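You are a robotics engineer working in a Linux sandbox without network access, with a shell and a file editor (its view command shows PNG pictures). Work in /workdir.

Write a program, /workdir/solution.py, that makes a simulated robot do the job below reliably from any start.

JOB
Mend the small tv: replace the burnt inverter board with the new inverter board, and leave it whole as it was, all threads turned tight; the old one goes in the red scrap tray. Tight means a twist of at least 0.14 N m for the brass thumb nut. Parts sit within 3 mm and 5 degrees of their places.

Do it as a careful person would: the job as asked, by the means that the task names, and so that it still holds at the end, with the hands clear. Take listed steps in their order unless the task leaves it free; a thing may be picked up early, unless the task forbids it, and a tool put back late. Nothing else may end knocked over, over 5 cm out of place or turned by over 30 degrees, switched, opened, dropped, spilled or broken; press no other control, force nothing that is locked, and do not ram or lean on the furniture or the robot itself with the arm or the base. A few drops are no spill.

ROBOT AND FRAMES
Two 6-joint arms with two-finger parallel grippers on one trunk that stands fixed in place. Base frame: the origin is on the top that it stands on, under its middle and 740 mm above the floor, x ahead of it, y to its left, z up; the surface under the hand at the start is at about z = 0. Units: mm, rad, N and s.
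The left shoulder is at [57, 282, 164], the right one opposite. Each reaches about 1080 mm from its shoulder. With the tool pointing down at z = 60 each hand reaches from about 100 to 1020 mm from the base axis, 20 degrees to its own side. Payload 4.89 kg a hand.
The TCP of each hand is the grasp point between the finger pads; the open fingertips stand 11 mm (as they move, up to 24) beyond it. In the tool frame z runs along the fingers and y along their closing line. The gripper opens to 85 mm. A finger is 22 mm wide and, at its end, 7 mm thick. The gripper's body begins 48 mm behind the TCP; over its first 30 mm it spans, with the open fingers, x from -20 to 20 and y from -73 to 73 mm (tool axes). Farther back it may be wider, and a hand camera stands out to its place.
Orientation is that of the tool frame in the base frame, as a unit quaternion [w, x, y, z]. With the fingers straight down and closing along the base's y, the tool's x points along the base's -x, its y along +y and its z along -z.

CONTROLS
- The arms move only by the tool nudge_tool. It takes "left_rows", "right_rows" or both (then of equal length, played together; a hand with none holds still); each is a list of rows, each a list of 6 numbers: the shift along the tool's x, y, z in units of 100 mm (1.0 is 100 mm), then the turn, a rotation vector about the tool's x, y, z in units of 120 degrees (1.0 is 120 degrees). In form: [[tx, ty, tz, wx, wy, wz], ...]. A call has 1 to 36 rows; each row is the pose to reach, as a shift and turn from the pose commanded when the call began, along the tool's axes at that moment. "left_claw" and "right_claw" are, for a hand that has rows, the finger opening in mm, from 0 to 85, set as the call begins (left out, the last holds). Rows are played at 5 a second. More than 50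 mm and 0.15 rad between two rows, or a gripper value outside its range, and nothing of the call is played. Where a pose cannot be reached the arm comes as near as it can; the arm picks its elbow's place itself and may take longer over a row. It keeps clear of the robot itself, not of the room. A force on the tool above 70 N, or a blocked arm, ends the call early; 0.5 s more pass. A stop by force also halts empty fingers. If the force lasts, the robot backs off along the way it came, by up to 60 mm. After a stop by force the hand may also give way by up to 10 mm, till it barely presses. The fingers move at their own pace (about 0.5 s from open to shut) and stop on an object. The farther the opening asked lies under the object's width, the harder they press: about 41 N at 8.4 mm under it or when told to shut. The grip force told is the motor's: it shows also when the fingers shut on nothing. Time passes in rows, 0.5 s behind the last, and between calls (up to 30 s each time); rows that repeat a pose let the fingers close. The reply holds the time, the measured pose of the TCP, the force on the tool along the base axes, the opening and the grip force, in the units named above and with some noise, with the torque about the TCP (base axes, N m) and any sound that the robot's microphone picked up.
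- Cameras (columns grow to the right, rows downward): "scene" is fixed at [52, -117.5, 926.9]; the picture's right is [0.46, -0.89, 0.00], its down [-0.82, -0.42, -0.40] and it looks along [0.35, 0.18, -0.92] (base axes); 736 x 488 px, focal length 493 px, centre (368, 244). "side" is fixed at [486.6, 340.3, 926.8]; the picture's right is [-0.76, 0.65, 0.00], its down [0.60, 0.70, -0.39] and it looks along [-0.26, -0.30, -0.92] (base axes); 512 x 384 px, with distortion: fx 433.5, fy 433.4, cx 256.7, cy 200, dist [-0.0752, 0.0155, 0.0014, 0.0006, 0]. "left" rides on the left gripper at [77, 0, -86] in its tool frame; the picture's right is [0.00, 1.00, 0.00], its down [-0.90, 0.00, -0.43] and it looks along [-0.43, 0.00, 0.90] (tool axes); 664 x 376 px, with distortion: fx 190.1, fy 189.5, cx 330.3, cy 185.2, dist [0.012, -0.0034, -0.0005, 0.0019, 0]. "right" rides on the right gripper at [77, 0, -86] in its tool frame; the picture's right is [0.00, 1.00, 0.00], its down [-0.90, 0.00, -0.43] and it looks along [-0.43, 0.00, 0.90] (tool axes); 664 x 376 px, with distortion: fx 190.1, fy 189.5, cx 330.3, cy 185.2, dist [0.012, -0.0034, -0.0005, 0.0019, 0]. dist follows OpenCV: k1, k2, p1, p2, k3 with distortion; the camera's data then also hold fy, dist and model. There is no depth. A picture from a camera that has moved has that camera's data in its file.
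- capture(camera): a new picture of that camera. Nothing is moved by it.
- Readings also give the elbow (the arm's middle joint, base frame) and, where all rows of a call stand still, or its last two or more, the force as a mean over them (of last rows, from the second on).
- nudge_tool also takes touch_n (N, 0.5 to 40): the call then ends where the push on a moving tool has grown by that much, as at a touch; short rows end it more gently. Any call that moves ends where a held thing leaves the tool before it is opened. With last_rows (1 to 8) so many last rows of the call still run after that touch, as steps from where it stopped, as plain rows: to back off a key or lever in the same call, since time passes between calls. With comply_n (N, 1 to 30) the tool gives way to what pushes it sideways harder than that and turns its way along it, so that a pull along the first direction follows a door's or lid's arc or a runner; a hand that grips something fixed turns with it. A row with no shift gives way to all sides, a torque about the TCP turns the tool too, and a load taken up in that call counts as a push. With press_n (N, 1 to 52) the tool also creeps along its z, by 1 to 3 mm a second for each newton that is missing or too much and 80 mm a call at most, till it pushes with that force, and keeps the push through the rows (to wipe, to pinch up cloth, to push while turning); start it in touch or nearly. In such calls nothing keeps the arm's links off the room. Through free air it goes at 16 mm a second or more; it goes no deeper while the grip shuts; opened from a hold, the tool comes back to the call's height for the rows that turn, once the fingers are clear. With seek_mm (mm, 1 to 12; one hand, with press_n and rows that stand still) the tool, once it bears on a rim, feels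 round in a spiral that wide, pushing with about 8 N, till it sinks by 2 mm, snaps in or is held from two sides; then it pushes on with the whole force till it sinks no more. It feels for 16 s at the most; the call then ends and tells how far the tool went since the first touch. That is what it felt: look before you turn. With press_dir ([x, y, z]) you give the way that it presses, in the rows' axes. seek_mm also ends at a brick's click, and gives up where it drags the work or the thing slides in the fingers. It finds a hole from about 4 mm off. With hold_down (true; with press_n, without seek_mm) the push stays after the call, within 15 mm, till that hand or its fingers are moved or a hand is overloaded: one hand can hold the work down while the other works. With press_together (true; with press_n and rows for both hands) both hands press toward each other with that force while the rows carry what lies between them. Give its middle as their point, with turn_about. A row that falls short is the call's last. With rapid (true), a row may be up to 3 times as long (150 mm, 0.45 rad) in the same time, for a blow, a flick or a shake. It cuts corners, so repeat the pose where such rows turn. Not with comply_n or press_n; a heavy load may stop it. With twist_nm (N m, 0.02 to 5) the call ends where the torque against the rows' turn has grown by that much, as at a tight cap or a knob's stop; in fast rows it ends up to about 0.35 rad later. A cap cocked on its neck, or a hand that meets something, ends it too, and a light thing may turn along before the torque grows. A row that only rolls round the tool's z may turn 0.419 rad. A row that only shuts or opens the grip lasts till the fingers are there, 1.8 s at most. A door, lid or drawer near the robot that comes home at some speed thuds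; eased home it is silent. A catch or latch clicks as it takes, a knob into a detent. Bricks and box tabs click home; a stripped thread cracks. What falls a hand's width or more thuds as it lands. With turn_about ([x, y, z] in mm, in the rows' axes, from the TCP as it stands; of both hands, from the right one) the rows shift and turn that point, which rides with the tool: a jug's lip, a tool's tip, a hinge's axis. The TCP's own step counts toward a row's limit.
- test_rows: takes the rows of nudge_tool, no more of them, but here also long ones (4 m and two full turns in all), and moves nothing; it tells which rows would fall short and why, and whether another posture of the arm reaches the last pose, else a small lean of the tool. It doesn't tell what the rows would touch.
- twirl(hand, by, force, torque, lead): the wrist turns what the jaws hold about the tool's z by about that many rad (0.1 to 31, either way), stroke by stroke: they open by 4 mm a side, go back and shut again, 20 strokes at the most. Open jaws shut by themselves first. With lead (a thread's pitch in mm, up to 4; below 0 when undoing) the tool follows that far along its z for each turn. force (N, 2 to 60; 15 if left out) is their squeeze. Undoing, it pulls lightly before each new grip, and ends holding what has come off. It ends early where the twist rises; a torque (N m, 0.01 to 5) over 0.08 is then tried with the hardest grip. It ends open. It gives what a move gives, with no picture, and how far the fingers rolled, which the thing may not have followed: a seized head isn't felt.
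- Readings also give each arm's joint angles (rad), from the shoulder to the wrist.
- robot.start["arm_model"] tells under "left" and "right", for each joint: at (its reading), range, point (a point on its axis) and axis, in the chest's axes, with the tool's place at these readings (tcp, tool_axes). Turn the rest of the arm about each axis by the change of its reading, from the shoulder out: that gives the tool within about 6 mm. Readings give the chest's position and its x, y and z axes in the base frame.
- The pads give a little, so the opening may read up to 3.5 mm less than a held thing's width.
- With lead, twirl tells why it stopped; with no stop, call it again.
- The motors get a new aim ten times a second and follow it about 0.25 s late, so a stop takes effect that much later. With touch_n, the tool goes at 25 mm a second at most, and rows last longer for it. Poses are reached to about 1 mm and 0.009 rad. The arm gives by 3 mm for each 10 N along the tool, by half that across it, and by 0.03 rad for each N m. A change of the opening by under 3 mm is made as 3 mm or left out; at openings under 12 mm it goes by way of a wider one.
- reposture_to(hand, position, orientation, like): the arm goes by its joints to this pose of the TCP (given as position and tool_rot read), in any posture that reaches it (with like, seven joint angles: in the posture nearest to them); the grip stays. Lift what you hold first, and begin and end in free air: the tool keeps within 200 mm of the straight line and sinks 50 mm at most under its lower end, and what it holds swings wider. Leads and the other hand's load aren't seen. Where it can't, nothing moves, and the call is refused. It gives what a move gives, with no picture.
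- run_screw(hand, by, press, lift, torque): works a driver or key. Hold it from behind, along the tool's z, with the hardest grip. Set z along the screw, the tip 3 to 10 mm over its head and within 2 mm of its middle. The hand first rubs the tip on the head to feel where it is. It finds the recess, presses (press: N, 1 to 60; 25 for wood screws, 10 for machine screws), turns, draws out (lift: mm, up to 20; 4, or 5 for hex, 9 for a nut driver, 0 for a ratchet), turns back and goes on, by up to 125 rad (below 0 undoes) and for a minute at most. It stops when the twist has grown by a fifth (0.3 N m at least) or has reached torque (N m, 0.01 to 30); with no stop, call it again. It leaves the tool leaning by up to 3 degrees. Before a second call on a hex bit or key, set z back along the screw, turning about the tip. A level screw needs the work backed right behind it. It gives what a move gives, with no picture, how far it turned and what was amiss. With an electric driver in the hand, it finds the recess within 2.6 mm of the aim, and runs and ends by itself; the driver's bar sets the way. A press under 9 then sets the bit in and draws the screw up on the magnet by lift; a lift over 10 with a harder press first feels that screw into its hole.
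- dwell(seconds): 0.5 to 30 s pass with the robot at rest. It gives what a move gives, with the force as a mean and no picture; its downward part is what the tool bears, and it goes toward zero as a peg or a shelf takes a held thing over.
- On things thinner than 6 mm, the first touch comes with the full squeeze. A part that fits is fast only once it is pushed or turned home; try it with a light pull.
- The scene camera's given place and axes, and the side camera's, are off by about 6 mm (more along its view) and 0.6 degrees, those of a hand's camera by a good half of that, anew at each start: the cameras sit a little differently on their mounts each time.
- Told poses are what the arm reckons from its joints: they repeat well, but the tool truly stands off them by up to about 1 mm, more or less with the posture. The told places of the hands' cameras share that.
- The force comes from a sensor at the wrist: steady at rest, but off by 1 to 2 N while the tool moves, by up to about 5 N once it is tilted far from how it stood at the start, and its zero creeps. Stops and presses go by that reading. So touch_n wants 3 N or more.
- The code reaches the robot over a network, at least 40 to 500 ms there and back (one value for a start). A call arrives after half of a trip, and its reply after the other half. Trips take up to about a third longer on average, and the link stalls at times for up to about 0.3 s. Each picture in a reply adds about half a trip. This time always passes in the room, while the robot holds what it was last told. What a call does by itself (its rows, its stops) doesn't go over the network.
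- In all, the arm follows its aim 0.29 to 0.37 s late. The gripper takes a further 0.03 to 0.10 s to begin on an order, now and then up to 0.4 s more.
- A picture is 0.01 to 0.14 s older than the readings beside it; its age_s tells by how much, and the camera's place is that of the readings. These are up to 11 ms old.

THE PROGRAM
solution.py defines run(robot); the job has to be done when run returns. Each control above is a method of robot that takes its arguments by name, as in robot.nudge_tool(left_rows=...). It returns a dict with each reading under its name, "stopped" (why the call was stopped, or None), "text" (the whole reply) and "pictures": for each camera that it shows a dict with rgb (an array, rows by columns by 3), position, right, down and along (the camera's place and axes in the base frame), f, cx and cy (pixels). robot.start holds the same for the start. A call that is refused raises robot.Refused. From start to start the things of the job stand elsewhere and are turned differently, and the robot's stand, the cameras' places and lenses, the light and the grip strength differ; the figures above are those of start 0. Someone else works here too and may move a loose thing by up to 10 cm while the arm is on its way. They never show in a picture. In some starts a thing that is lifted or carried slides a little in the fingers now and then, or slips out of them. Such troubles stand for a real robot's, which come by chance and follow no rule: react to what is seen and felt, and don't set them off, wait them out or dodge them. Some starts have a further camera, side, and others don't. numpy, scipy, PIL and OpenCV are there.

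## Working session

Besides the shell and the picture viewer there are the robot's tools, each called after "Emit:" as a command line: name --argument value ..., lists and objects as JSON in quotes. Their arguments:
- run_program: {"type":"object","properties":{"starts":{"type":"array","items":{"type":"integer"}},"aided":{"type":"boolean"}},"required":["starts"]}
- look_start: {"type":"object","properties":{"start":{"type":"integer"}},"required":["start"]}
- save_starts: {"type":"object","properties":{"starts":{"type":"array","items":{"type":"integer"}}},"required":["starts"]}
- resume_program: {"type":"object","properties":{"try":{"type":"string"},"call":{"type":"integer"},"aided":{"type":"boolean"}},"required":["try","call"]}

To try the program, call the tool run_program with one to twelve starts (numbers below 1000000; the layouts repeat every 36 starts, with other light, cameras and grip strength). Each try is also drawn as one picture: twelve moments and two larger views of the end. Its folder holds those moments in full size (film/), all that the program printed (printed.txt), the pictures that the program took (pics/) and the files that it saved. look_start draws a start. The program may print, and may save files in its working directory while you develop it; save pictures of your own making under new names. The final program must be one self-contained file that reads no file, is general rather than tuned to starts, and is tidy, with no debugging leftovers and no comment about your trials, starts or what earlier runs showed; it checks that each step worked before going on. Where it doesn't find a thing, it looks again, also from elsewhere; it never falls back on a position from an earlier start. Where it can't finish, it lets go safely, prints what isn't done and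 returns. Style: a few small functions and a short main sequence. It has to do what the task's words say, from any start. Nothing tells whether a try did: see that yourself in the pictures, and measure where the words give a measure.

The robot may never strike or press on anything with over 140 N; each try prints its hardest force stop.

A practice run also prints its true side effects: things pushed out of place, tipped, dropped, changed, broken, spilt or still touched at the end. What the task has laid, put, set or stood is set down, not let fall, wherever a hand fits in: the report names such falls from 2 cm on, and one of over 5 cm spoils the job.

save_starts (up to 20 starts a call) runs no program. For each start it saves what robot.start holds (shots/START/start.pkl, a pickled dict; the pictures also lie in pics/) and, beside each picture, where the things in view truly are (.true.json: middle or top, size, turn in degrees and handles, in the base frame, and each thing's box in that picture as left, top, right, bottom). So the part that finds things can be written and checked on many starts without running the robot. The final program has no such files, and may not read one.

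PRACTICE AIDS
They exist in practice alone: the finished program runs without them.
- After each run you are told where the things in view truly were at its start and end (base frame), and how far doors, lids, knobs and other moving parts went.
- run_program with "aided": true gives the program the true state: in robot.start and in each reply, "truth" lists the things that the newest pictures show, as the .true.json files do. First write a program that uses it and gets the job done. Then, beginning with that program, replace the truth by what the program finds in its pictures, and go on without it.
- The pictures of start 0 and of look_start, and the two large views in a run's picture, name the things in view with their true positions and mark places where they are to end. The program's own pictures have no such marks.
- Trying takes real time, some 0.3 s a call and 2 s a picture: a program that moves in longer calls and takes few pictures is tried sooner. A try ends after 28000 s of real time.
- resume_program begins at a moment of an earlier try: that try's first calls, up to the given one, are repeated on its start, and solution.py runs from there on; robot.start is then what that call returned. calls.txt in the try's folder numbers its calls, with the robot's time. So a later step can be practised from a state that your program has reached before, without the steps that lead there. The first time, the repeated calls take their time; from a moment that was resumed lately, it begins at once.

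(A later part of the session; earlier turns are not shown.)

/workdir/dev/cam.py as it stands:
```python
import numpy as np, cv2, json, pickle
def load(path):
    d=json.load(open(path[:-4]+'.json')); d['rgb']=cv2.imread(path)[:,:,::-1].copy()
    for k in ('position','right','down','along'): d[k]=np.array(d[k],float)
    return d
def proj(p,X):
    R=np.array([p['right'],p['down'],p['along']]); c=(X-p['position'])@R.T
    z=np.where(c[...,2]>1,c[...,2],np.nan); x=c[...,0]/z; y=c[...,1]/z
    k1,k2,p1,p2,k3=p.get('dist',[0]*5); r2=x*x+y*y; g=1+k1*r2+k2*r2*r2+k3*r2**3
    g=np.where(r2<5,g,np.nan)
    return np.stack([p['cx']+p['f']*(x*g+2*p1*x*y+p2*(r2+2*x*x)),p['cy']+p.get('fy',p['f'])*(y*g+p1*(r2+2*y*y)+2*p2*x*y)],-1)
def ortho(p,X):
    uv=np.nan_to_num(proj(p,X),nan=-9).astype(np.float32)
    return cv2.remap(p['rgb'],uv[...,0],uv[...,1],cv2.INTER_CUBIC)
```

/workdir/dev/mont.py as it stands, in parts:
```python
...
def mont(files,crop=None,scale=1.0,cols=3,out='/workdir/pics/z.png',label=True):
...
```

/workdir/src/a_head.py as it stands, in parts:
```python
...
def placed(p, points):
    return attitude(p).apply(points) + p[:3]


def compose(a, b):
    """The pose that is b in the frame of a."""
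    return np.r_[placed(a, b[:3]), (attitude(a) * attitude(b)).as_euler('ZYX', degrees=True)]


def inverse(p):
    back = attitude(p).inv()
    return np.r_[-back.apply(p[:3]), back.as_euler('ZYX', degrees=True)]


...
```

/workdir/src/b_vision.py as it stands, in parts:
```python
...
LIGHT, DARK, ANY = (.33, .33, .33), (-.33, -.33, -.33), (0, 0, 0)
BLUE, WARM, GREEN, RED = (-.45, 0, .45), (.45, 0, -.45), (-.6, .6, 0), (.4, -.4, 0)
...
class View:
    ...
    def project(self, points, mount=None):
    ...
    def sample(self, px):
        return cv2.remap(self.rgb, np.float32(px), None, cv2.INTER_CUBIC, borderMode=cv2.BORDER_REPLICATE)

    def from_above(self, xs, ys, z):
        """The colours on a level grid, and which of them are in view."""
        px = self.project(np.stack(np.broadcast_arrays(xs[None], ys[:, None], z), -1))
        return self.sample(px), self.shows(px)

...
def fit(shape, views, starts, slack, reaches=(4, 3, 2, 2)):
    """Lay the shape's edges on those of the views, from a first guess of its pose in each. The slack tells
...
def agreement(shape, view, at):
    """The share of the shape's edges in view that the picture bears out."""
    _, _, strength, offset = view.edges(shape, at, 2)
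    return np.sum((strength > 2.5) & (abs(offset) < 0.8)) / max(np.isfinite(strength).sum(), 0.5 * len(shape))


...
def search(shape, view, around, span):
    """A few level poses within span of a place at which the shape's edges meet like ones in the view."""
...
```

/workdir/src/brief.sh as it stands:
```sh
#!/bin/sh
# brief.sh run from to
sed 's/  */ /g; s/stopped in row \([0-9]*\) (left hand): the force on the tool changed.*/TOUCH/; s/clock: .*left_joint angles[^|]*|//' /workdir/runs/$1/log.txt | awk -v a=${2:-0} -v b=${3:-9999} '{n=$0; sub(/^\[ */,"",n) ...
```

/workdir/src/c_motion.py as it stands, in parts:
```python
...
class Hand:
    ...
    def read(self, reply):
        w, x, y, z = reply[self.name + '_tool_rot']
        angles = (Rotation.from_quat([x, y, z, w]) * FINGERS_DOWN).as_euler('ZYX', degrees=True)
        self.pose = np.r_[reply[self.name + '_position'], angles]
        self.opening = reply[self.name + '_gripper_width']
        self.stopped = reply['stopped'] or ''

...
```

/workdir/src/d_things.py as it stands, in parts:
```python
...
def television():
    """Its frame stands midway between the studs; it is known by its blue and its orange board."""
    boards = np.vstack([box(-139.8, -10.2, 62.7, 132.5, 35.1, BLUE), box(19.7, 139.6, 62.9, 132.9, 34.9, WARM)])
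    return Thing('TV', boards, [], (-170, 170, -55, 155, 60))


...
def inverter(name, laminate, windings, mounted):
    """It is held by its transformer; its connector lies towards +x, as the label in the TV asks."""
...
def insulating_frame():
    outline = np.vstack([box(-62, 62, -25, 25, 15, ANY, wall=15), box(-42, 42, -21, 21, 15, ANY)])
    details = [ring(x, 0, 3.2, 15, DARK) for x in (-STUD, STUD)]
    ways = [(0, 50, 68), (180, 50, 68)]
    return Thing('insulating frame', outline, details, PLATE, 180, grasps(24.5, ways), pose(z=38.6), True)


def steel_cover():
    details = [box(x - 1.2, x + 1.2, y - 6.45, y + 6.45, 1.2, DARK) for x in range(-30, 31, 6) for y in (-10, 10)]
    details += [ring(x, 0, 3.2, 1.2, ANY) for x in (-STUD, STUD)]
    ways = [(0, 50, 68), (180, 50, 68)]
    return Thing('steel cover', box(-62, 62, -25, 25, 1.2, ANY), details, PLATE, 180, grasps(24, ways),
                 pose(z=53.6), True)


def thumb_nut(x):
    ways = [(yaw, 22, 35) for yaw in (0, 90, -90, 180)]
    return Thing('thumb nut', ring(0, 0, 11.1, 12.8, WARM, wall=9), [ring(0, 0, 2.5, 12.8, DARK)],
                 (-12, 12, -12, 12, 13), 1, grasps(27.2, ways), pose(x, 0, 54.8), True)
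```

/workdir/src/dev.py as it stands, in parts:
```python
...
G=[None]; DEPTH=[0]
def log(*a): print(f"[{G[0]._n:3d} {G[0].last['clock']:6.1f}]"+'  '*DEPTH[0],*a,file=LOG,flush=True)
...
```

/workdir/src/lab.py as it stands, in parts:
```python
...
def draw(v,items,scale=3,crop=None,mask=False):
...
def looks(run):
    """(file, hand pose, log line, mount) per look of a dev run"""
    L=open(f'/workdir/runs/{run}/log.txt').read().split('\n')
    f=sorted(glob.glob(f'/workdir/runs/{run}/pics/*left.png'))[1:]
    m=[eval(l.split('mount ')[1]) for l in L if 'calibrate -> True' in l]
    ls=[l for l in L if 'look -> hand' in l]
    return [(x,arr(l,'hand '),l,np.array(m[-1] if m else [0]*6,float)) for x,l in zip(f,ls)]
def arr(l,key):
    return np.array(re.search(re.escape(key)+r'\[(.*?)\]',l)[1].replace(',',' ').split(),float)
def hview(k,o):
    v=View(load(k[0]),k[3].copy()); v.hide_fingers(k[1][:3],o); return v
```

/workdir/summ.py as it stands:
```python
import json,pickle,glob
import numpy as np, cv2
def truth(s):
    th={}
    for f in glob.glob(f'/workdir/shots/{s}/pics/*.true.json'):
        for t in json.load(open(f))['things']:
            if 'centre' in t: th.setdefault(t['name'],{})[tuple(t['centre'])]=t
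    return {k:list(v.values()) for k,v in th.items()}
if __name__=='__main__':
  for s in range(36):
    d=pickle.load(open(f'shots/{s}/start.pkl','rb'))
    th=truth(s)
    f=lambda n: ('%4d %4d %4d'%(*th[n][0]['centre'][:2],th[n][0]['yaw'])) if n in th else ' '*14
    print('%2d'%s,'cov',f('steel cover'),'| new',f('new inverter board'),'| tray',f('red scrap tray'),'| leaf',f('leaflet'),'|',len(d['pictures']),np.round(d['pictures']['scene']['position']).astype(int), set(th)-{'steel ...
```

```bash
cd /workdir/runs; grep -h -B3 "left the tool" 019_start41/log.txt | cut -c1-170; for r in 019_*; do echo $r; grep "held " $r/log.txt | grep -v "left the" | sed 's/  */ /g' | awk '!s[$4 $5 substr($0,index($0,"G["),14)]++' | sed 's/\[[^]]*\] G/ G/2' | head -14 | cut -c1-150 ; done | sed 's/held \([a-z ]*\)\[[^]]*\]/\1/' 
```

```text
[187  698.7]     X gripped
[188  698.7]     look -> hand [ 315.5 -322.7   23.8   28.1    0.2    0.3] open 50.1
[189  701.6]     nudge {'touch_n': 12} [ 315.4 -322.4   67.9   28.1    0.2    0.3] clock: 701.6 | left_position: [315.4, -322.4, 67.9] | left_tool_rot: [-0.002, -0.243, 0
[189  701.6]     feel -> 110.0 False at [ 315.4 -322.4   67.9   28.1    0.2    0.3] F [0.0, 1.0, 0.5] stopped in row 10 (left hand): the held thing left the tool; the com
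019_start36
[ 41 252.3] thumb nut G[ 0.3 -0.4 27.2 -0. 0. -0. ] true [183.0, 28.0, 89.0] 126.0 tilt 0
[ 62 461.0] thumb nut G[ 0.3 -0.5 27.2 0. 0. -0. ] true [169.0, -52.0, 89.0] 118.0 tilt 2
019_start37
[ 41 253.7] thumb nut G[-1.4 -0.3 27.2 0. -0. 0. ] true [159.0, -10.0, 89.0] -61.0 tilt 0
[ 62 466.7] thumb nut G[-1.1 0. 27.2 0. 0. -0. ] true [230.0, -2.0, 89.0] -52.0 tilt 1
[ 80 493.4] steel cover G[-0.5 0.3 25.4 0. -0.4 -0. ] true [332.0, 38.0, 92.0] -39.0 tilt 0
[ 98 521.4] insulating frame G[-0.6 -0.2 32.4 -0.3 0.4 -0. ] true [127.0, 92.0, 86.0] -56.0 tilt 0
[116 549.1] burnt board G[-0.1 -0.2 28.4 0. -0.5 -0. ] true [390.0, 267.0, 92.0] -79.0 tilt 1
[134 586.0] new board G[-1.4 -0.8 28.5 -0.1 1. -0. ] true [200.0, -220.0, 89.0] -87.0 tilt 0
[152 613.0] insulating frame G[ 2.4 1.2 25.4 0. 3.7 0. ] true [200.0, -218.0, 86.0] -86.0 tilt 1
[161 626.8] insulating frame G[-7.4 1.4 24.2 -0.2 3.5 0. ] true [202.0, -219.0, 86.0] -86.0 tilt 1
[197 702.9] insulating frame G[ 1.9 1.4 22.6 -0.3 5.9 -0. ] true [201.0, -209.0, 87.0] -87.0 tilt 2
[224 747.4] insulating frame G[ 3.4 1.5 21.9 -0.4 5.5 -0. ] true [202.0, -217.0, 88.0] -87.0 tilt 0
[233 761.3] insulating frame G[ 3.3 1.4 22.3 -0.3 6.1 -0. ] true [202.0, -220.0, 87.0] -87.0 tilt 0
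019_start38
019_start39
[ 41 250.4] thumb nut G[-0.4 0.2 27.2 0. 0. 0. ] true [179.0, 74.0, 90.0] -51.0 tilt 1
[ 62 465.3] thumb nut G[-0. 0. 27.2 0. 0. -0. ] true [240.0, -359.0, 90.0] -68.0 tilt 1
[ 80 490.4] steel cover G[ 1.5 0.2 24.8 0.1 0.1 0. ] true [256.0, 112.0, 90.0] -38.0 tilt 1
[ 98 519.5] insulating frame G[ 1.5 -0.9 25.4 -0. 0.2 0. ] true [105.0, 118.0, 93.0] 33.0 tilt 0
[116 551.4] burnt board G[ 0. -0. 27.5 0. -0. 0. ] true [190.0, -137.0, 44.0] -90.0 tilt 0
[134 581.2] new board G[ 0.6 -0.7 27. 179.9 0.1 -0. ] true [317.0, 285.0, 90.0] 88.0 tilt 0
[152 615.5] new board G[ 0.7 0.8 34.3 -0.4 -0.1 0. ] true [190.0, -138.0, 81.0] -89.0 tilt 0
[161 627.5] new board G[ 0.4 0.7 34.6 -0.4 0. -0. ] true [190.0, -138.0, 82.0] -90.0 tilt 0
[170 641.4] new board G[ 0.4 0.6 34.9 -0.4 -0. -0. ] true [189.0, -138.0, 82.0] -90.0 tilt 0
[179 655.1] new board G[ 0.7 0.9 34.9 -0.4 0.2 -0. ] true [190.0, -138.0, 82.0] -90.0 tilt 0
[197 692.0] new board G[ 0.3 0.5 34.5 -0.7 -0.4 0. ] true [190.0, -138.0, 82.0] -90.0 tilt 1
019_start40
[ 41 243.0] thumb nut G[-1.1 0. 27.2 -0. 0. -0. ] true [50.0, 129.0, 90.0] 114.0 tilt 1
[ 62 456.0] thumb nut G[ 0.5 0.4 27.2 -0. 0. -0. ] true [189.0, -217.0, 88.0] -67.0 tilt 1
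[ 80 486.5] steel cover G[ 0. 0. 24. -0. 0. -0.] true [141.0, 4.0, 59.0] -95.0 tilt 0
[ 98 522.5] insulating frame G[ 0. 0. 24.5 -0. 0. 0. ] true [296.0, -328.0, 92.0] 27.0 tilt 1
[136 565.0] burnt board G[ 1.2 -0.5 26.9 0.4 -0.4 -0. ] true [296.0, 356.0, 90.0] 82.0 tilt 1
[177 626.1] new board G[ -6.4 -0.6 36.1 179.8 21.4 -0. ] true [365.0, 517.0, 81.0] 131.0 tilt 2
[195 664.8] new board G[ 1.4 -0.1 27.4 -0.2 0.4 -0. ] true [142.0, 5.0, 89.0] -95.0 tilt 0
019_start41
[ 41 262.7] thumb nut G[-0.8 0.5 27.2 0. 0. -0. ] true [116.0, 105.0, 90.0] -57.0 tilt 1
[ 62 481.7] thumb nut G[-1.6 0.3 27.2 0. 0. 0. ] true [210.0, -320.0, 90.0] -69.0 tilt 1
[ 80 510.9] steel cover G[ 1.7 0.6 25.2 0.1 0. 0. ] true [314.0, -323.0, 90.0] 29.0 tilt 0
[ 98 543.1] insulating frame G[ 1.9 0.7 26.3 0.4 0.4 0. ] true [-34.0, 145.0, 91.0] 7.0 tilt 0
[116 572.5] burnt board G[ 0. 0. 27.5 0. 0. -0. ] true [218.0, 226.0, 89.0] -66.0 tilt 1
[139 607.6] new board G[ -3.9 -0.4 30.2 179.8 19.8 0. ] true [343.0, 358.0, 87.0] 103.0 tilt 0
[157 644.4] new board G[-1.9 0.6 27.5 0.1 0.3 0. ] true [150.0, -107.0, 89.0] -80.0 tilt 0
[175 675.9] insulating frame G[-1.4 0.6 28.3 0.3 0. -0. ] true [150.0, -105.0, 88.0] -80.0 tilt 0
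[193 708.3] steel cover G[-0. 0. 24. 0. 0. -0.] true [316.0, -323.0, 6.0] 28.0 tilt 0
019_start42
[ 41 263.6] thumb nut G[-0.6 -0.7 27.2 -0. 0. 0. ] true [149.0, 35.0, 90.0] -58.0 tilt 1
[ 62 483.0] thumb nut G[-1.5 -0.9 27.2 -0. 0. -0. ] true [385.0, -91.0, 90.0] -45.0 tilt 1
[ 80 513.9] steel cover G[-1.3 -0.9 24.9 -0.1 -0.4 0. ] true [370.0, 8.0, 91.0] -39.0 tilt 1
[ 98 548.5] insulating frame G[-1.1 0.7 28.5 -0.1 0.1 -0. ] true [224.0, 111.0, 89.0] 49.0 tilt 0
[116 584.0] burnt board G[ 0.3 -1. 27.4 -0.2 -0.3 0. ] true [381.0, 268.0, 88.0] -89.0 tilt 1
[138 619.5] new board G[ 3.9 0. 30.8 0. 19.1 -0. ] true [133.0, 139.0, 87.0] 40.0 tilt 0
[156 654.1] new board G[ 0.9 -1.5 27.4 -0.1 0.6 -0. ] true [198.0, -178.0, 90.0] -66.0 tilt 0
[174 692.2] insulating frame G[-0.5 -0.7 24.9 -0.1 -0.4 0. ] true [199.0, -178.0, 93.0] -66.0 tilt 0
019_start43
[ 41 234.7] thumb nut G[-0.5 -0.9 27.2 0. 0. -0. ] true [188.0, 14.0, 90.0] 124.0 tilt 1
[ 62 434.3] thumb nut G[-1.3 -0.9 27.2 0. -0. 0. ] true [154.0, -41.0, 90.0] 117.0 tilt 1
[ 80 459.9] steel cover G[-1.3 0.5 24.7 0.3 0.1 -0. ] true [133.0, 63.0, 91.0] 32.0 tilt 0
[ 98 490.1] insulating frame G[-0.9 -0.1 25.5 -0. 0.1 -0. ] true [304.0, -357.0, 93.0] 27.0 tilt 0
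[116 517.8] burnt board G[-0.4 -1. 28. 0.2 -0.3 -0. ] true [352.0, 274.0, 89.0] -60.0 tilt 0
[140 542.1] new board G[ -5.4 0.8 31.2 -179.7 19.4 -0. ] true [235.0, 189.0, 86.0] 63.0 tilt 0
[158 575.1] new board G[ 0.8 -1.1 28.2 0.1 0.5 0. ] true [246.0, -78.0, 91.0] -124.0 tilt 0
[176 607.4] insulating frame G[ 0.1 -0.9 25.8 0.2 -0. -0. ] true [246.0, -79.0, 93.0] -125.0 tilt 0
[194 638.1] steel cover G[ 0.1 -0.9 24.7 0.1 -0.1 -0. ] true [246.0, -78.0, 91.0] -124.0 tilt 0
[212 662.0] thumb nut G[ 1.6 -0.6 27.2 0. 0. -0. ] true [275.0, -35.0, 89.0] 55.0 tilt 0
[241 862.8] thumb nut G[ 2.2 -0.8 27.2 0. 0. -0. ] true [217.0, -120.0, 89.0] 55.0 tilt 0
```

```bash
cd /workdir/runs; grep "spot -> True TV" 019_start41/log.txt | sed 's/  */ /g' | cut -c1-120 | head -8; W=170 ../src/brief.sh 019_start42 175 215; W=170 ../src/brief.sh 019_start43 200 260 | grep -v "set_open\|choose"
```

```text
[ 13 29.0] spot -> True TV[ 143.2 -110. 0. -80.3 0. 0. ] true [200.0, -96.0, 32.0] -80.0 tilt 0 agree 0.69
[ 25 53.6] spot -> True TV[ 150.3 -106.5 0. -80. 0. 0. ] true [200.0, -96.0, 32.0] -80.0 tilt 0 agree 0.93
[ 29 56.4] spot -> True TV[ 150.2 -106.1 0. -80.1 0. 0. ] true [200.0, -96.0, 32.0] -80.0 tilt 0 agree 0.92
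[ 50 276.6] spot -> True TV[ 150.2 -105.8 0. -80.2 0. 0. ] true [199.0, -96.0, 32.0] -80.0 tilt 0 agree 0.97
[ 71 495.8] spot -> True TV[ 149.8 -105.5 0. -80.2 0. 0. ] true [199.0, -95.0, 32.0] -80.0 tilt 0 agree 0.95
[ 89 528.2] spot -> True TV[ 149.6 -105.7 0. -80.2 0. 0. ] true [199.0, -95.0, 32.0] -80.0 tilt 0 agree 0.95
[107 558.6] spot -> True TV[ 149.5 -105.7 0. -80.2 0. 0. ] true [199.0, -95.0, 32.0] -80.0 tilt 0 agree 0.96
[157 644.4] spot -> True TV[ 149.2 -105. 0. -80.4 0. 0. ] true [199.0, -95.0, 32.0] -80.0 tilt 0 agree 0.95
[176 698.4] feel -> 55.5 False at [ 198.8 -177.2 63.8 -65.7 -0.3 -0.3] F [-0.1, -0.5, 0.9] TOUCH
[178 700.6] set_opening -> 68 68.0
[179 702.2] bring steel cover[370.9 8.5 -0.1 -38.7 0.3 0.1] on_studs 
[181 702.2] choose_grasp -> G[ 0. 0. 24. 0. 0. 0.] on_studs
[181 702.2] pick steel cover[370.9 8.5 -0.1 -38.7 0.3 0.1] G[ 0. 0. 24. 0. 0. 0.] 
[183 706.8] spot -> False steel cover[370.9 8.5 -0.1 -38.7 0.3 0.1] true [369.0, 8.0, 6.0] -39.0 tilt 0 agree 0.00
[183 706.8] find steel cover[370.9 8.5 -0.1 -38.7 0.3 0.1] 
[186 709.5] spot -> False steel cover[370.9 8.5 -0.1 -38.7 0.3 0.1] true [369.0, 8.0, 6.0] -39.0 tilt 0 agree 0.00
[189 714.8] spot -> False steel cover[370.9 8.5 -0.1 -38.7 0.3 0.1] true [369.0, 8.0, 6.0] -39.0 tilt 0 agree 0.00
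[192 722.5] spot -> True steel cover[370.3 8.8 0. -38.8 0. 0. ] true [369.0, 8.0, 6.0] -39.0 tilt 0 agree 0.89
[192 722.5] !! pick Trouble the steel cover was not where it had been
[192 722.5] recover 
[194 725.7] set_opening -> 80.0 80.0
[197 727.0] choose_grasp -> G[ 0. 0. 24. 0. 0. 0.] on_studs
[197 727.0] pick steel cover[370.3 8.8 0. -38.8 0. 0. ] G[ 0. 0. 24. 0. 0. 0.] 
[199 731.7] spot -> False steel cover[370.3 8.8 0. -38.8 0. 0. ] true [369.0, 8.0, 6.0] -39.0 tilt 0 agree 0.00
[199 731.7] find steel cover[370.3 8.8 0. -38.8 0. 0. ] 
[202 734.4] spot -> False steel cover[370.3 8.8 0. -38.8 0. 0. ] true [369.0, 8.0, 6.0] -39.0 tilt 0 agree 0.00
[205 739.5] spot -> False steel cover[370.3 8.8 0. -38.8 0. 0. ] true [369.0, 8.0, 6.0] -39.0 tilt 0 agree 0.00
[208 747.4] spot -> True steel cover[369.8 8.8 0. -38.8 0. 0. ] true [369.0, 8.0, 6.0] -39.0 tilt 0 agree 0.86
[208 747.4] !! pick Trouble the steel cover was not where it had been
[208 747.4] recover 
[210 750.5] set_opening -> 80.0 80.0
[213 751.8] choose_grasp -> G[ 0. 0. 24. 0. 0. 0.] on_studs
[213 751.8] pick steel cover[369.8 8.8 0. -38.8 0. 0. ] G[ 0. 0. 24. 0. 0. 0.] 
[215 756.4] spot -> False steel cover[369.8 8.8 0. -38.8 0. 0. ] true [369.0, 8.0, 6.0] -39.0 tilt 0 agree 0.00
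[215 756.4] find steel cover[369.8 8.8 0. -38.8 0. 0. ] 
[201 644.5] pick thumb nut[188.1 14.8 -0.5 -55.2 -0.2 0.2] G[ 0. 0. 27.2 0. 0. 0. ] 
[203 647.8] spot -> True thumb nut[188. 14. 0. -55. 0. 0.] true [187.0, 15.0, 7.0] 125.0 tilt 0 agree 0.76
[205 653.1] feel -> 27.2 True at [187.7 13.8 27. -54.7 -0.2 0.2] F [0.0, -1.1, -0.6] 
[208 658.4] feel -> 110.0 True at [188.2 14.1 109.9 -54.7 -0.2 0.2] F [0.3, -0.8, -1.1] 
[209 658.4] put thumb nut[188. 14. 0. -55. 0. 0.] on_studs 
[212 662.0] held thumb nut[ 276.1 -35.1 82.8 -124.6 0.2 -0.1] G[ 1.6 -0.6 27.2 0. 0. -0. ] true [275.0, -35.0, 89.0] 55.0 tilt 0
[212 662.0] spot -> True TV[ 244.8 -78.5 0. -124.9 0. 0. ] true [286.0, -106.0, 32.0] -125.0 tilt 0 agree 0.91
[212 662.0] hover -> [ 273.2 -36.8 86.8 -124.9 0. 0. ]
[214 665.6] feel -> 78.8 False at [ 273. -36.4 87. -125.1 0.2 -0.2] F [0.2, -0.9, 0.4] TOUCH
[217 668.0] tighten thumb nut[ 274.4 -35.4 59.8 -125.1 0.2 -0.2] 
[219 668.9] spot -> True TV[ 245. -78.4 0. -124.9 0. 0. ] true [286.0, -106.0, 32.0] -125.0 tilt 0 agree 0.91
[221 671.9] feel -> 86.8 True at [ 275.3 -36.1 86.9 -125.1 -0.5 -0. ] F [0.6, -0.4, -0.7] 
[222 672.8] feel -> 86.8 True at [ 275.3 -36.1 86.9 -125.1 -0.5 -0. ] F [0.9, -0.3, -0.5] 
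[223 735.9] twirl -> {'by': 16, 'lead': 0.8, 'force': 25, 'torque': 0.25} rolled 16.005 at [ 273.6 -35.5 84.4 -141.5 -0.6 -0.4] open 34.4 
[224 736.8] feel -> 84.8 True at [ 273.6 -35.5 84.4 -141.5 -0.6 -0.4] F [0.7, -0.5, -0.2] 
[225 799.8] twirl -> {'by': 16, 'lead': 0.8, 'force': 25, 'torque': 0.25} rolled 16.005 at [ 273.7 -35.1 81.5 -157.7 -0.5 -0.4] open 33.9 
[226 800.7] feel -> 82.7 True at [ 273.6 -35. 82.7 -157.7 -0.5 -0.4] F [-0.1, -0.7, -0.2] 
[227 845.4] twirl -> {'by': 16, 'lead': 0.8, 'force': 25, 'torque': 0.25} rolled 6.999 at [273.7 -34.9 81.5 -39.7 0.2 -0.3] open 34.4 the twist at the wrist rose to the t
[228 846.5] fasten thumb nut[153.6 -40.5 -0.9 -62.7 0. -0. ] 
[228 846.5] bring thumb nut[153.6 -40.5 -0.9 -62.7 0. -0. ] on_studs 
[230 846.5] pick thumb nut[153.6 -40.5 -0.9 -62.7 0. -0. ] G[ 0. 0. 27.2 0. 0. 0. ] 
[232 848.9] spot -> True thumb nut[153.2 -39.9 0. -63. 0. 0. ] true [152.0, -39.0, 7.0] 117.0 tilt 0 agree 1.00
[234 854.3] feel -> 27.2 True at [153.3 -40.8 27.4 -62.9 -0.3 -0.1] F [0.6, -1.1, 0.0] 
[237 859.6] feel -> 110.0 True at [153. -40.6 109.8 -62.9 -0.5 -0.1] F [0.4, -0.2, -0.7] 
[238 859.6] put thumb nut[153.2 -39.9 0. -63. 0. 0. ] on_studs 
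[241 862.8] held thumb nut[ 217.2 -119.8 82.3 -124.5 -0.1 -0.1] G[ 2.2 -0.8 27.2 0. 0. -0. ] true [217.0, -120.0, 89.0] 55.0 tilt 0
[241 862.8] spot -> True TV[ 244.8 -78.3 0. -124.9 0. 0. ] true [285.0, -106.0, 32.0] -124.0 tilt 0 agree 0.98
[241 862.8] hover -> [ 213.2 -122.4 86.8 -124.9 0. 0. ]
[243 866.2] feel -> 78.8 False at [ 213.5 -122.4 87.8 -125. -0.1 -0.1] F [0.0, 2.4, -1.9] TOUCH
[246 868.5] tighten thumb nut[ 215.4 -121.1 60.6 -125. -0.1 -0.1] 
[248 869.4] spot -> True TV[ 244.8 -78.3 0. -124.9 0. 0. ] true [285.0, -106.0, 32.0] -124.0 tilt 0 agree 0.99
[250 872.6] feel -> 86.8 True at [ 215.3 -121. 87.3 -125. -0.1 -0.1] F [0.2, -0.8, 0.1] 
[251 873.5] feel -> 86.8 True at [ 215.3 -121. 87.4 -125. -0.1 0.1] F [0.5, -0.8, 0.2] 
[252 936.5] twirl -> {'by': 16, 'lead': 0.8, 'force': 25, 'torque': 0.25} rolled 16.005 at [ 214.3 -120.8 85.4 -140.8 0.6 -0.3] open 34.4 
[253 937.4] feel -> 84.8 True at [ 214. -120.7 84.3 -140.8 0.6 -0.3] F [0.1, -0.7, -0.5] 
[254 999.3] twirl -> {'by': 16, 'lead': 0.8, 'force': 25, 'torque': 0.25} rolled 16.005 at [ 214.1 -120.3 83.5 -157.7 1. 0.3] open 34.4 
[255 1000.2] feel -> 82.7 True at [ 214.2 -120.6 82.4 -157.7 1. 0.3] F [0.0, -0.9, 0.1] 
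[256 1044.5] twirl -> {'by': 16, 'lead': 0.8, 'force': 25, 'torque': 0.25} rolled 7.173 at [ 214.1 -120.6 79.8 -43.1 -0.4 0.5] open 34.4 the twist at the wrist rose to th
```

```bash
cd /workdir/src; cat > t8.py <<'EOF'
exec(open('lab.py').read())
T={'steel cover':steel_cover(),'insulating frame':insulating_frame(),'burnt board':inverter('o',DARK,ANY,True),'new board':inverter('o',GREEN,WARM,True),'thumb nut':thumb_nut(0)}
tv=television()
for run in sys.argv[1:]:
    L=open(f'/workdir/runs/{run}/log.txt').read().split('\n'); K=iter(looks(run)); cur=None; tag=''
    print(run)
    for l in L:
        m=re.search(r'\] +pick ([a-z ]+)\[',l)
        if m: cur=m[1]; G=arr(l,' G'); P=arr(l,cur); tag='hover'
        if '] ' in l and ' X ' in l: tag=l.split('X ')[1].strip()
        if ' put ' in l: tag='carried'
        if 'tighten' in l: cur=None
        if 'look -> hand' in l:
            k=next(K); o=float(l.split('open ')[1])
            if not cur or cur=='thumb nut' or abs(G[4])>1: continue
            v=hview(k,o); th=T[cur]; h=k[1]
            p=P if tag=='hover' else compose(h,inverse(G))
            if tag=='hover' and p[2]<20: p[2]=0
            a=fit(th.shape,[v],[p],(5,5,0,3)); b=fit(th.shape,[v],[p],(5,5,3,3,3,3))
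            print(f'{cur[:8]:8s} {tag:8s} h',h,'| zfix',a[:2],compose(inverse(a),h)[:2],'| free',compose(inverse(b),h),round(agreement(th.shape,v,b),2))
EOF
python3 t8.py 019_start43 019_start41 | sed 's/  */ /g' | head -64
```

```text
019_start43
steel co hover h [ 246.2 -80.1 110.1 -124.7 0.3 0. ] | zfix [245.1 -78.42] [0.76 1.86] | free [ 0.6 2.39 57.5 -0.18 0.64 -0.41] 0.86
steel co gripped h [ 245.2 -78.7 77.7 -125. 0.2 0.1] | zfix [245.29 -78.46] [0.16 0.1 ] | free [-0.23 0.22 24.52 -0.12 -0.07 -0.1 ] 0.84
steel co lifted h [ 244.9 -79. 110.1 -125. 0.1 0.1] | zfix [245.38 -79. ] [ 0.24 -0.35] | free [-0.13 -0.42 24.54 0.2 -0.02 0.36] 0.8
steel co carried h [132.8 62.6 109.2 31.8 0.3 0.1] | zfix [133.75 62.48] [-0.87 0.64] | free [-1.3 0.32 24.66 0.36 0.06 0.26] 0.9
steel co setdown h [132.1 62.2 23.8 32.2 0.3 -0. ] | zfix [133.03 62.27] [-0.95 0.44] | free [-1.34 -0.17 24.65 0.11 0.1 -0.07] 0.86
insulati hover h [ 245.3 -79.1 110.3 -124.9 0.2 -0.3] | zfix [245.66 -78.32] [0.84 0.16] | free [ 0.52 0.07 73.7 0.12 0.92 -0.14] 0.91
insulati gripped h [ 245.1 -78.9 63. -124.8 0. -0.3] | zfix [245.95 -78.76] [ 0.6 -0.74] | free [ 0.26 -0.69 25.68 0.12 0.03 0.02] 0.86
insulati lifted h [ 245.3 -79.1 109.9 -124.8 -0. -0.2] | zfix [246.22 -79.13] [ 0.51 -0.86] | free [ 0.29 -0.72 25.38 0.14 -0.08 0.15] 0.97
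insulati carried h [ 304.2 -357.3 110.4 26.5 -0.2 -0.1] | zfix [ 304.81 -357.18] [-0.52 0.11] | free [-0.86 -0.13 25.53 0.02 0.13 0.07] 0.8
insulati setdown h [ 304.7 -358.8 24.8 26.6 -0.1 -0.1] | zfix [ 305.27 -358.63] [-0.55 0.06] | free [-1.02 -0.1 25.74 0.02 -0.09 -0.07] 0.81
burnt bo hover h [ 245.3 -79.1 108.9 -125.1 -0.2 -0.2] | zfix [245.66 -78.63] [ 0.59 -0.02] | free [ 0.52 0.27 71.88 -0.12 -0.27 -0.44] 0.74
burnt bo gripped h [ 245. -78.8 64.4 -125. -0.2 -0.2] | zfix [246.21 -78.54] [ 1. -0.93] | free [ 0.85 -1.04 27.38 -0. -0.42 0.15] 0.72
burnt bo lifted h [ 244.9 -78.8 109.7 -125. -0.1 -0.1] | zfix [245.88 -78.53] [ 0.83 -0.69] | free [ 0.8 -0.72 27.45 -0.04 -0.06 0.05] 0.61
burnt bo carried h [352. 273.3 109.4 -60.1 -0.1 0.2] | zfix [352.96 273.72] [-0.06 -0.95] | free [-0.39 -1.13 28.04 0.15 -0.22 0.24] 0.64
burnt bo setdown h [356. 274.3 31.3 -60.1 -0.5 0. ] | zfix [357.01 274.69] [ 0.08 -1.07] | free [-0.28 -0.97 27.43 0.09 -0.65 -0.19] 0.59
new boar hover h [234.6 187.9 109.8 62.8 -0.1 -0.1] | zfix [234.86 188.85] [-0.38 -0.39] | free [ -1.53 -0.11 111.28 -0.03 -0.3 -0.12] 0.9
new boar gripped h [235.2 189. 27.5 62.8 0.2 0.1] | zfix [235.38 188.89] [-0.08 0.26] | free [-0.25 0.33 27.78 0.09 -0.24 -0.06] 0.78
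new boar lifted h [235. 189.1 110.1 62.8 0.3 0.2] | zfix [235.59 188.82] [-0.16 0.75] | free [-0.36 0.86 28.17 0.08 -0.03 -0.01] 0.78
new boar carried h [ 245.8 -78.5 111. -124.5 -0.2 -0.1] | zfix [246.99 -78.56] [ 0.72 -1.06] | free [ 0.75 -0.68 28.08 -0.07 0.36 -0.79] 0.73
new boar setdown h [ 244.4 -79. 64.3 -124.5 0.4 -0.2] | zfix [245.62 -78.77] [ 0.69 -0.97] | free [ 0.84 -0.88 27.54 0.14 0.33 -0.17] 0.66
insulati hover h [ 303.7 -358.4 109.8 26.6 -0.4 0. ] | zfix [ 305.3 -359.08] [-0.75 1.13] | free [ -1.15 1.67 111.48 0.17 -0.01 -0.18] 0.95
insulati gripped h [ 304.6 -359.6 24.9 26.1 0.1 -0.3] | zfix [ 305.83 -359.54] [-1.18 0.36] | free [-1.72 0.17 25.84 0.08 0.01 0.01] 0.83
insulati lifted h [ 304.6 -359. 110.2 26.1 0.1 -0.2] | zfix [ 305.47 -359.09] [-0.79 0.37] | free [-1.3 0.04 26.29 0.09 0.1 0.13] 0.86
insulati carried h [ 245.8 -79.3 110.5 -124.8 0.1 -0.2] | zfix [246.92 -79.51] [ 0.43 -1.12] | free [ 0.1 -0.84 25.84 0.25 -0.05 -0.07] 0.96
insulati setdown h [ 244.8 -78.9 63.1 -124.7 0.1 -0.1] | zfix [245.92 -78.75] [ 0.72 -0.88] | free [ 0.4 -0.36 23.91 -0.35 -1.46 -0.73] 0.74
steel co hover h [132.9 62.4 109.7 32.2 0.2 0.1] | zfix [133.03 61.55] [-0.05 0.79] | free [ -0.02 -1.09 111.24 0.52 0.24 0.92] 0.86
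steel co gripped h [132.3 62.9 24. 32.5 -0.2 -0.2] | zfix [132.66 62.44] [0.03 0.49] | free [-0.51 0.21 24.79 0.7 -0.04 0.18] 0.93
steel co lifted h [132.1 63. 109.8 32.5 -0.2 -0.1] | zfix [132.48 62.7 ] [-0.08 0.42] | free [-0.68 0.14 24.69 0.6 -0.25 0.1 ] 0.9
steel co carried h [ 245.1 -78.6 109.7 -124.5 0.1 0.2] | zfix [246.47 -78.73] [ 0.63 -1.12] | free [ 0.11 -0.67 24.71 -0.05 -0.13 -0.51] 0.87
steel co setdown h [ 245. -78.3 77.7 -125. -0.3 -0.2] | zfix [246.16 -77.84] [ 1.17 -0.78] | free [ 0.49 -0.38 24.83 -0.15 -0.31 -0.77] 0.88
019_start41
steel co hover h [ 150.5 -105. 110.1 -80.3 -0.1 0.1] | zfix [ 149.75 -105.27] [-0.14 0.78] | free [-0.33 1.18 56.23 -0.27 -0.42 -0.23] 0.86
steel co gripped h [ 149.8 -105.4 78.1 -80.3 -0.1 0.1] | zfix [ 149.33 -105.12] [0.4 0.46] | free [-0.13 -0.04 24.93 0.17 0.26 0.46] 0.93
steel co lifted h [ 150.5 -106. 110. -80.3 -0.2 0.1] | zfix [ 149.67 -105.49] [0.72 0.78] | free [ 0.21 0.77 24.94 -0.01 0.3 0.2 ] 0.9
steel co carried h [ 315.9 -322.1 108.9 28.4 -0.3 0.1] | zfix [ 314.19 -324.12] [2.59 1.02] | free [ 1.74 0.43 25.24 0.21 0.01 0.4 ] 0.92
steel co setdown h [ 317. -321.3 24.5 28.4 0.1 0.1] | zfix [ 319.99 -320.74] [-2.95 0.95] | free [-3.58 0.61 24.77 0.19 -0.19 0.4 ] 0.69
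insulati hover h [ 149.5 -105.5 110.3 -80.1 0.3 0. ] | zfix [ 149.38 -105.34] [0.17 0.09] | free [-0.3 0.23 72.65 0.28 0.47 -0.16] 0.91
insulati gripped h [ 149.7 -105.5 63.5 -80.1 0.3 -0.1] | zfix [ 149.04 -105.07] [0.4 0.54] | free [ 0.06 0.35 25.68 0.32 0.43 -0. ] 0.91
insulati lifted h [ 149.4 -105.9 109.6 -80.1 0.3 -0.1] | zfix [ 149.03 -105.42] [0.4 0.24] | free [ 0.28 0.22 25.09 0.31 0.38 0.35] 0.98
insulati carried h [-32. 145.1 109. 7.5 0. -0.2] | zfix [-32.14 144.36] [0.22 0.63] | free [-0.08 0.74 27.03 0.2 -0.28 -0.7 ] 0.78
insulati setdown h [-30.1 145.4 25.1 7.8 0.4 -0.1] | zfix [-30.18 144.63] [0. 0.71] | free [-0.24 0.61 26.31 0.23 -0.18 0.03] 0.81
burnt bo hover h [ 149.9 -105.8 110.4 -80.3 0.2 0. ] | zfix [ 149.19 -105.14] [0.77 0.59] | free [ 1.04 1.07 73.03 0.01 0.34 -0.37] 0.78
burnt bo gripped h [ 149.6 -106.1 65.1 -80.2 0. 0. ] | zfix [ 148.98 -104.75] [1.44 0.38] | free [ 1.44 0.15 27.81 0.01 0.16 0.72] 0.64
burnt bo lifted h [ 149.4 -105.7 110.4 -80.2 0. 0. ] | zfix [ 148.8 -104.72] [1.07 0.42] | free [ 0.88 -0.03 27.93 0.16 -0.34 1.01] 0.65
burnt bo carried h [218.3 224. 109.5 -66.5 -0.1 0.1] | zfix [217.25 224.95] [1.34 0.63] | free [ 1.13 0.28 28.05 0.28 0.17 0.86] 0.61
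burnt bo setdown h [227.2 221.7 32. -66.5 -0.1 0.1] | zfix [226.16 222.79] [1.46 0.58] | free [ 1.51 0.4 27.3 0.31 -0.06 0.53] 0.67
new boar hover h [343.4 357.7 109.7 103.6 -0.4 -0.1] | zfix [343.16 357.92] [ 0.11 -0.18] | free [ -0.42 -0.06 109.25 0.37 -0.53 -0.16] 0.88
new boar gripped h [343.2 357.8 27.6 103.2 0.1 -0.1] | zfix [342.34 357.92] [-0.36 -0.86] | free [-0.41 -0.73 27.62 -0.07 -0.05 -0.28] 0.86
new boar lifted h [342.6 357.8 110. 103.2 0.1 -0.1] | zfix [342.28 357.9 ] [-0.22 -0.34] | free [-0.33 -0.32 27.87 0.1 -0.03 -0.1 ] 0.84
new boar carried h [ 150.4 -105.8 109.6 -80.2 -0.1 -0.1] | zfix [ 150.1 -107.98] [-2.05 0.61] | free [-1.94 0.78 27.47 0.07 0.22 -0.35] 0.77
new boar setdown h [ 149.7 -103.1 64.4 -80.2 0. -0.2] | zfix [ 149.6 -105.25] [-2.11 0.36] | free [-1.9 0.37 26.92 0.16 0.14 -0.03] 0.71
insulati hover h [-31.9 144.2 110.5 7.5 -0.1 -0.1] | zfix [-32.02 143.87] [0.36 0.12] | free [ -0.05 -0.16 111.85 0.11 0.1 0.15] 0.93
insulati gripped h [-31.8 143.6 25.8 7.3 -0. 0. ] | zfix [-32.13 142.51] [0.45 1.04] | free [-0.1 0.64 26.51 0.29 0.19 0.46] 0.98
insulati lifted h [-31.5 144. 109.6 7.3 -0. 0. ] | zfix [-32.07 142.95] [0.67 0.99] | free [ 0.47 0.73 27.56 0.75 1.86 1.26] 0.78
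insulati carried h [ 149.8 -105. 108.9 -80.2 0.1 0.2] | zfix [ 148.67 -105.98] [-0.83 1.36] | free [-1.4 0.48 28.26 0.27 0.03 0.27] 0.92
insulati setdown h [ 150.2 -104.3 66.3 -80.2 -0. 0.3] | zfix [ 149.37 -105.02] [-0.59 1.06] | free [-1.4 0.33 28.48 0.32 0.31 0.19] 0.96
steel co hover h [ 316. -321.7 108.4 28.6 -0. 0.5] | zfix [ 314.92 -323.4 ] [1.76 1.18] | free [ 2.26 -0.8 110.06 0.39 0.55 1.22] 0.93
steel co gripped h [ 315.5 -322.7 23.8 28.1 0.2 0.3] | zfix [ 315.11 -323.57] [0.67 0.71] | free [ 0.25 0.4 24.58 0.08 -0.01 0.44] 0.93
steel co lifted h [ 315.4 -322.4 67.9 28.1 0.2 0.3] | zfix [ 313.75 -321.98] [ 1.17 -1.02] | free [ 1.06 -1.42 24.82 1.6 2.26 2.5 ] 0.14
steel co carried h [ 149.8 -105.8 109.9 -80.3 0.1 0.2] | zfix [ 148.95 -105.88] [0.02 0.93] | free [ 0.81 -0.23 24.28 0.79 1.37 1.69] 0.09
steel co setdown h [ 149.9 -105.8 109.7 -80.3 -0. 0.2] | zfix [ 149.63 -105.04] [0.8 0.21] | free [ 1.63 -0.23 23.28 -0.02 1.45 1.43] 0.09
steel co hover h [ 149.9 -105.8 109.7 -80.3 -0. 0.2] | zfix [ 149.88 -104.71] [ 1.08 -0.16] | free [ 1.25 -0.86 24.15 0.06 1.26 1.3 ] 0.1
steel co hover h [ 149.5 -105.1 150.2 -66.6 -0.1 0.2] | zfix [ 149.87 -104.85] [ 0.2 -0.4] | free [-1.75 3.52 65.2 14.19 -0.5 -2.94] 0.17
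```

```bash
cd /workdir/src; cat > t9.py <<'EOF'
exec(open('lab.py').read())
ims=[]
for run,i in (('019_start43',4),('019_start41',4)):
    K=looks(run); k=K[i]; v=hview(k,85); t=arr([x for x in open(f'/workdir/runs/{run}/log.txt') if 'True TV' in x][1],'TV')
    xs,ys=np.arange(-190,190,.6),np.arange(170,-80,-.6)
    P=np.stack(np.broadcast_arrays(xs[None],ys[:,None],30.5),-1)
    im=np.uint8(np.clip(v.sample(v.project(placed(t,P.reshape(-1,3)).reshape(P.shape))),0,255))[:,:,::-1].copy()
    for x in range(-150,151,50):
        for y in range(-50,151,50): cv2.drawMarker(im,(int((x+190)/.6),int((170-y)/.6)),(0,0,255),cv2.MARKER_CROSS,6)
    ims.append(im)
def at(run,n):
    return [k for k in looks(run) if int(k[2][1:4])==n][0]
for run,n in (('019_start42',183),('019_start42',186),('019_start37',152),('019_start36',90)):
    ims.append(cv2.imread(at(run,n)[0]))
mont(ims,cols=2,scale=1)
EOF
python3 t9.py
```

```text
(no output)
```

View /workdir/pics/z.png

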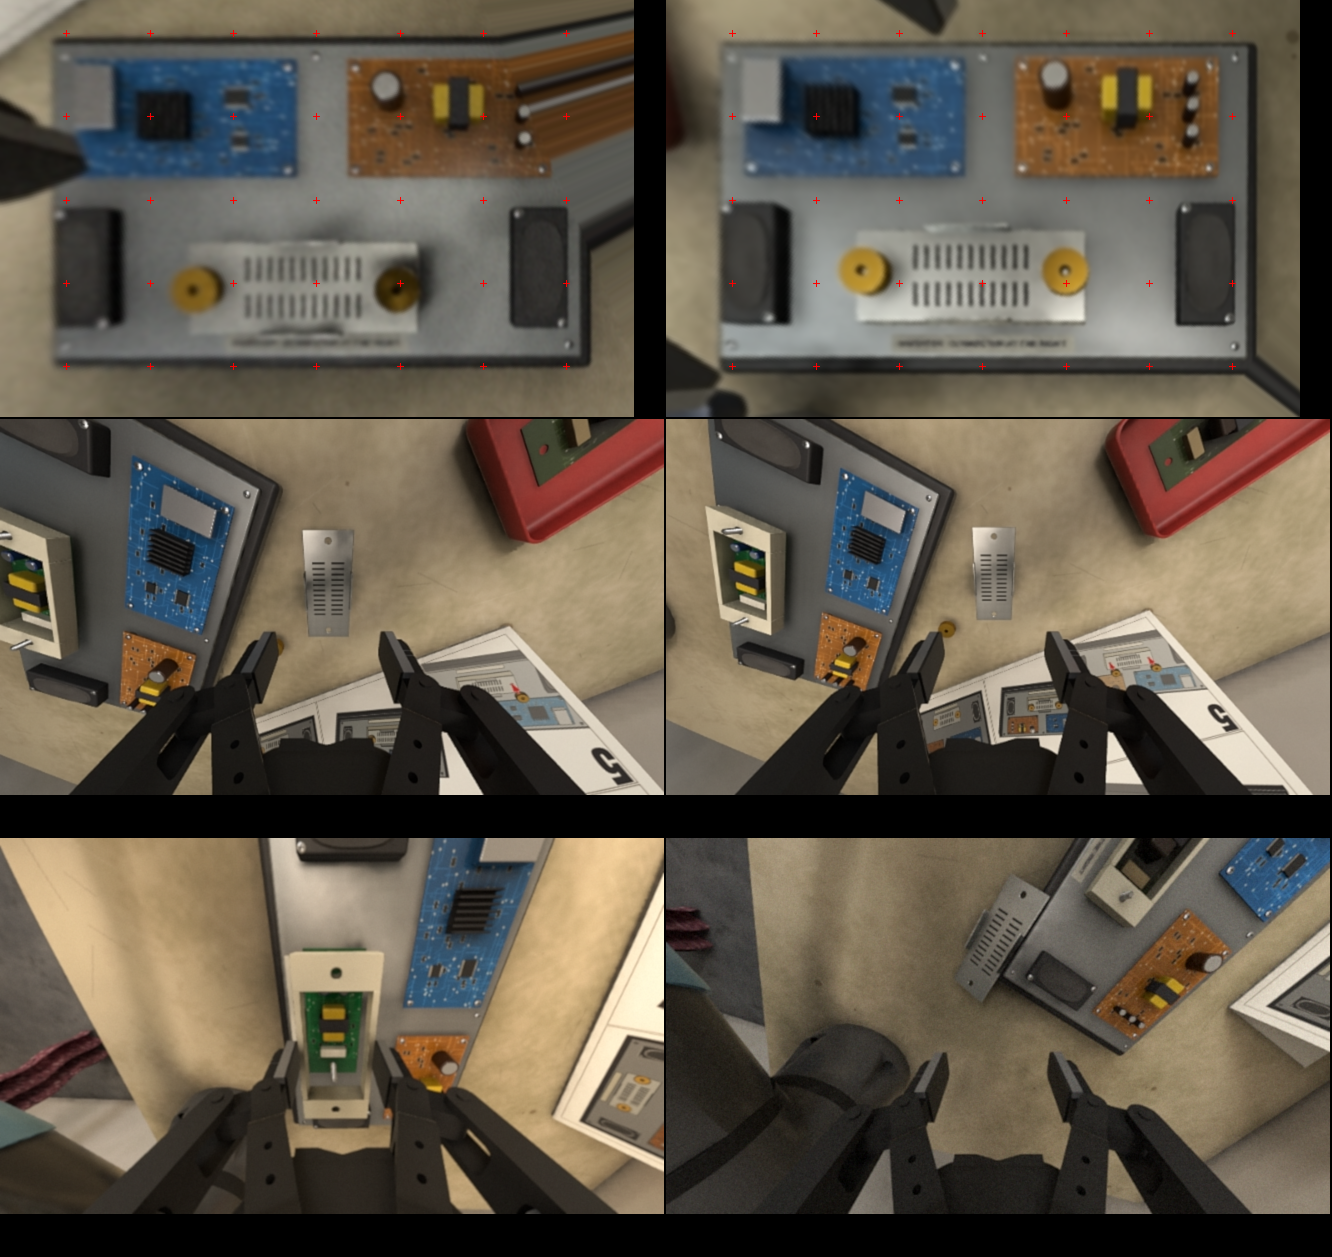

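```bash
cd /workdir/src; cat > t9.py <<'EOF'
exec(open('lab.py').read())
ims=[]
def at(run,n):
    return [k for k in looks(run) if int(k[2][1:4])==n][0]
k=at('019_start38',54); v=hview(k,35); c=v.project(np.array([[80,-327,7.]]))[0].astype(int); ims.append(draw(v,[],9,(c[0]-25,c[1]-20,c[0]+25,c[1]+20)))
ims.append(cv2.imread(k[0]))
import glob
ims.append(cv2.resize(cv2.imread(sorted(glob.glob('/workdir/runs/019_start41/film/*'))[-1]),None,fx=1,fy=1))
k=looks('019_start41')[2]; v=hview(k,85); xs,ys=np.arange(-300.,500,1.4),np.arange(500.,-500,-1.4)
im=np.uint8(np.clip(v.from_above(xs,ys,0)[0],0,255))[:,:,::-1].copy()
for x in range(-200,500,100):
    for y in range(-400,500,100): cv2.drawMarker(im,(int((x+300)/1.4),int((500-y)/1.4)),(0,0,255) if x or y else (255,255,0),cv2.MARKER_CROSS,8)
ims.append(im)
mont(ims,cols=2,scale=.9)
EOF
python3 t9.py; ls ../runs/019_start41/film; grep "True TV\|True scrap" ../runs/019_start41/log.txt | sed 's/  */ /g' | cut -c1-120 | tail -8; grep -c . ../runs/019_start41/log.txt
```

```text
00_0s.png
01_27s.png
02_49s.png
03_192s.png
04_412s.png
05_528s.png
06_658s.png
07_760s.png
08_871s.png
09_982s.png
10_1092s.png
11_1209s.png
[ 50 276.6] spot -> True TV[ 150.2 -105.8 0. -80.2 0. 0. ] true [199.0, -96.0, 32.0] -80.0 tilt 0 agree 0.97
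[ 71 495.8] spot -> True TV[ 149.8 -105.5 0. -80.2 0. 0. ] true [199.0, -95.0, 32.0] -80.0 tilt 0 agree 0.95
[ 89 528.2] spot -> True TV[ 149.6 -105.7 0. -80.2 0. 0. ] true [199.0, -95.0, 32.0] -80.0 tilt 0 agree 0.95
[107 558.6] spot -> True TV[ 149.5 -105.7 0. -80.2 0. 0. ] true [199.0, -95.0, 32.0] -80.0 tilt 0 agree 0.96
[116 572.5] spot -> True scrap tray[226.3 222.2 0. -66.5 0. 0. ] true [227.0, 224.0, 13.0] -66.0 tilt 0 agree 0.94
[157 644.4] spot -> True TV[ 149.2 -105. 0. -80.4 0. 0. ] true [199.0, -95.0, 32.0] -80.0 tilt 0 agree 0.95
[175 675.9] spot -> True TV[ 149.8 -105.7 0. -80.2 0. 0. ] true [199.0, -95.0, 32.0] -80.0 tilt 0 agree 0.95
[193 708.3] spot -> True TV[102.6 -4.8 0. -70.3 0. 0. ] true [149.0, 14.0, 32.0] -70.0 tilt 0 agree 0.94
533
```

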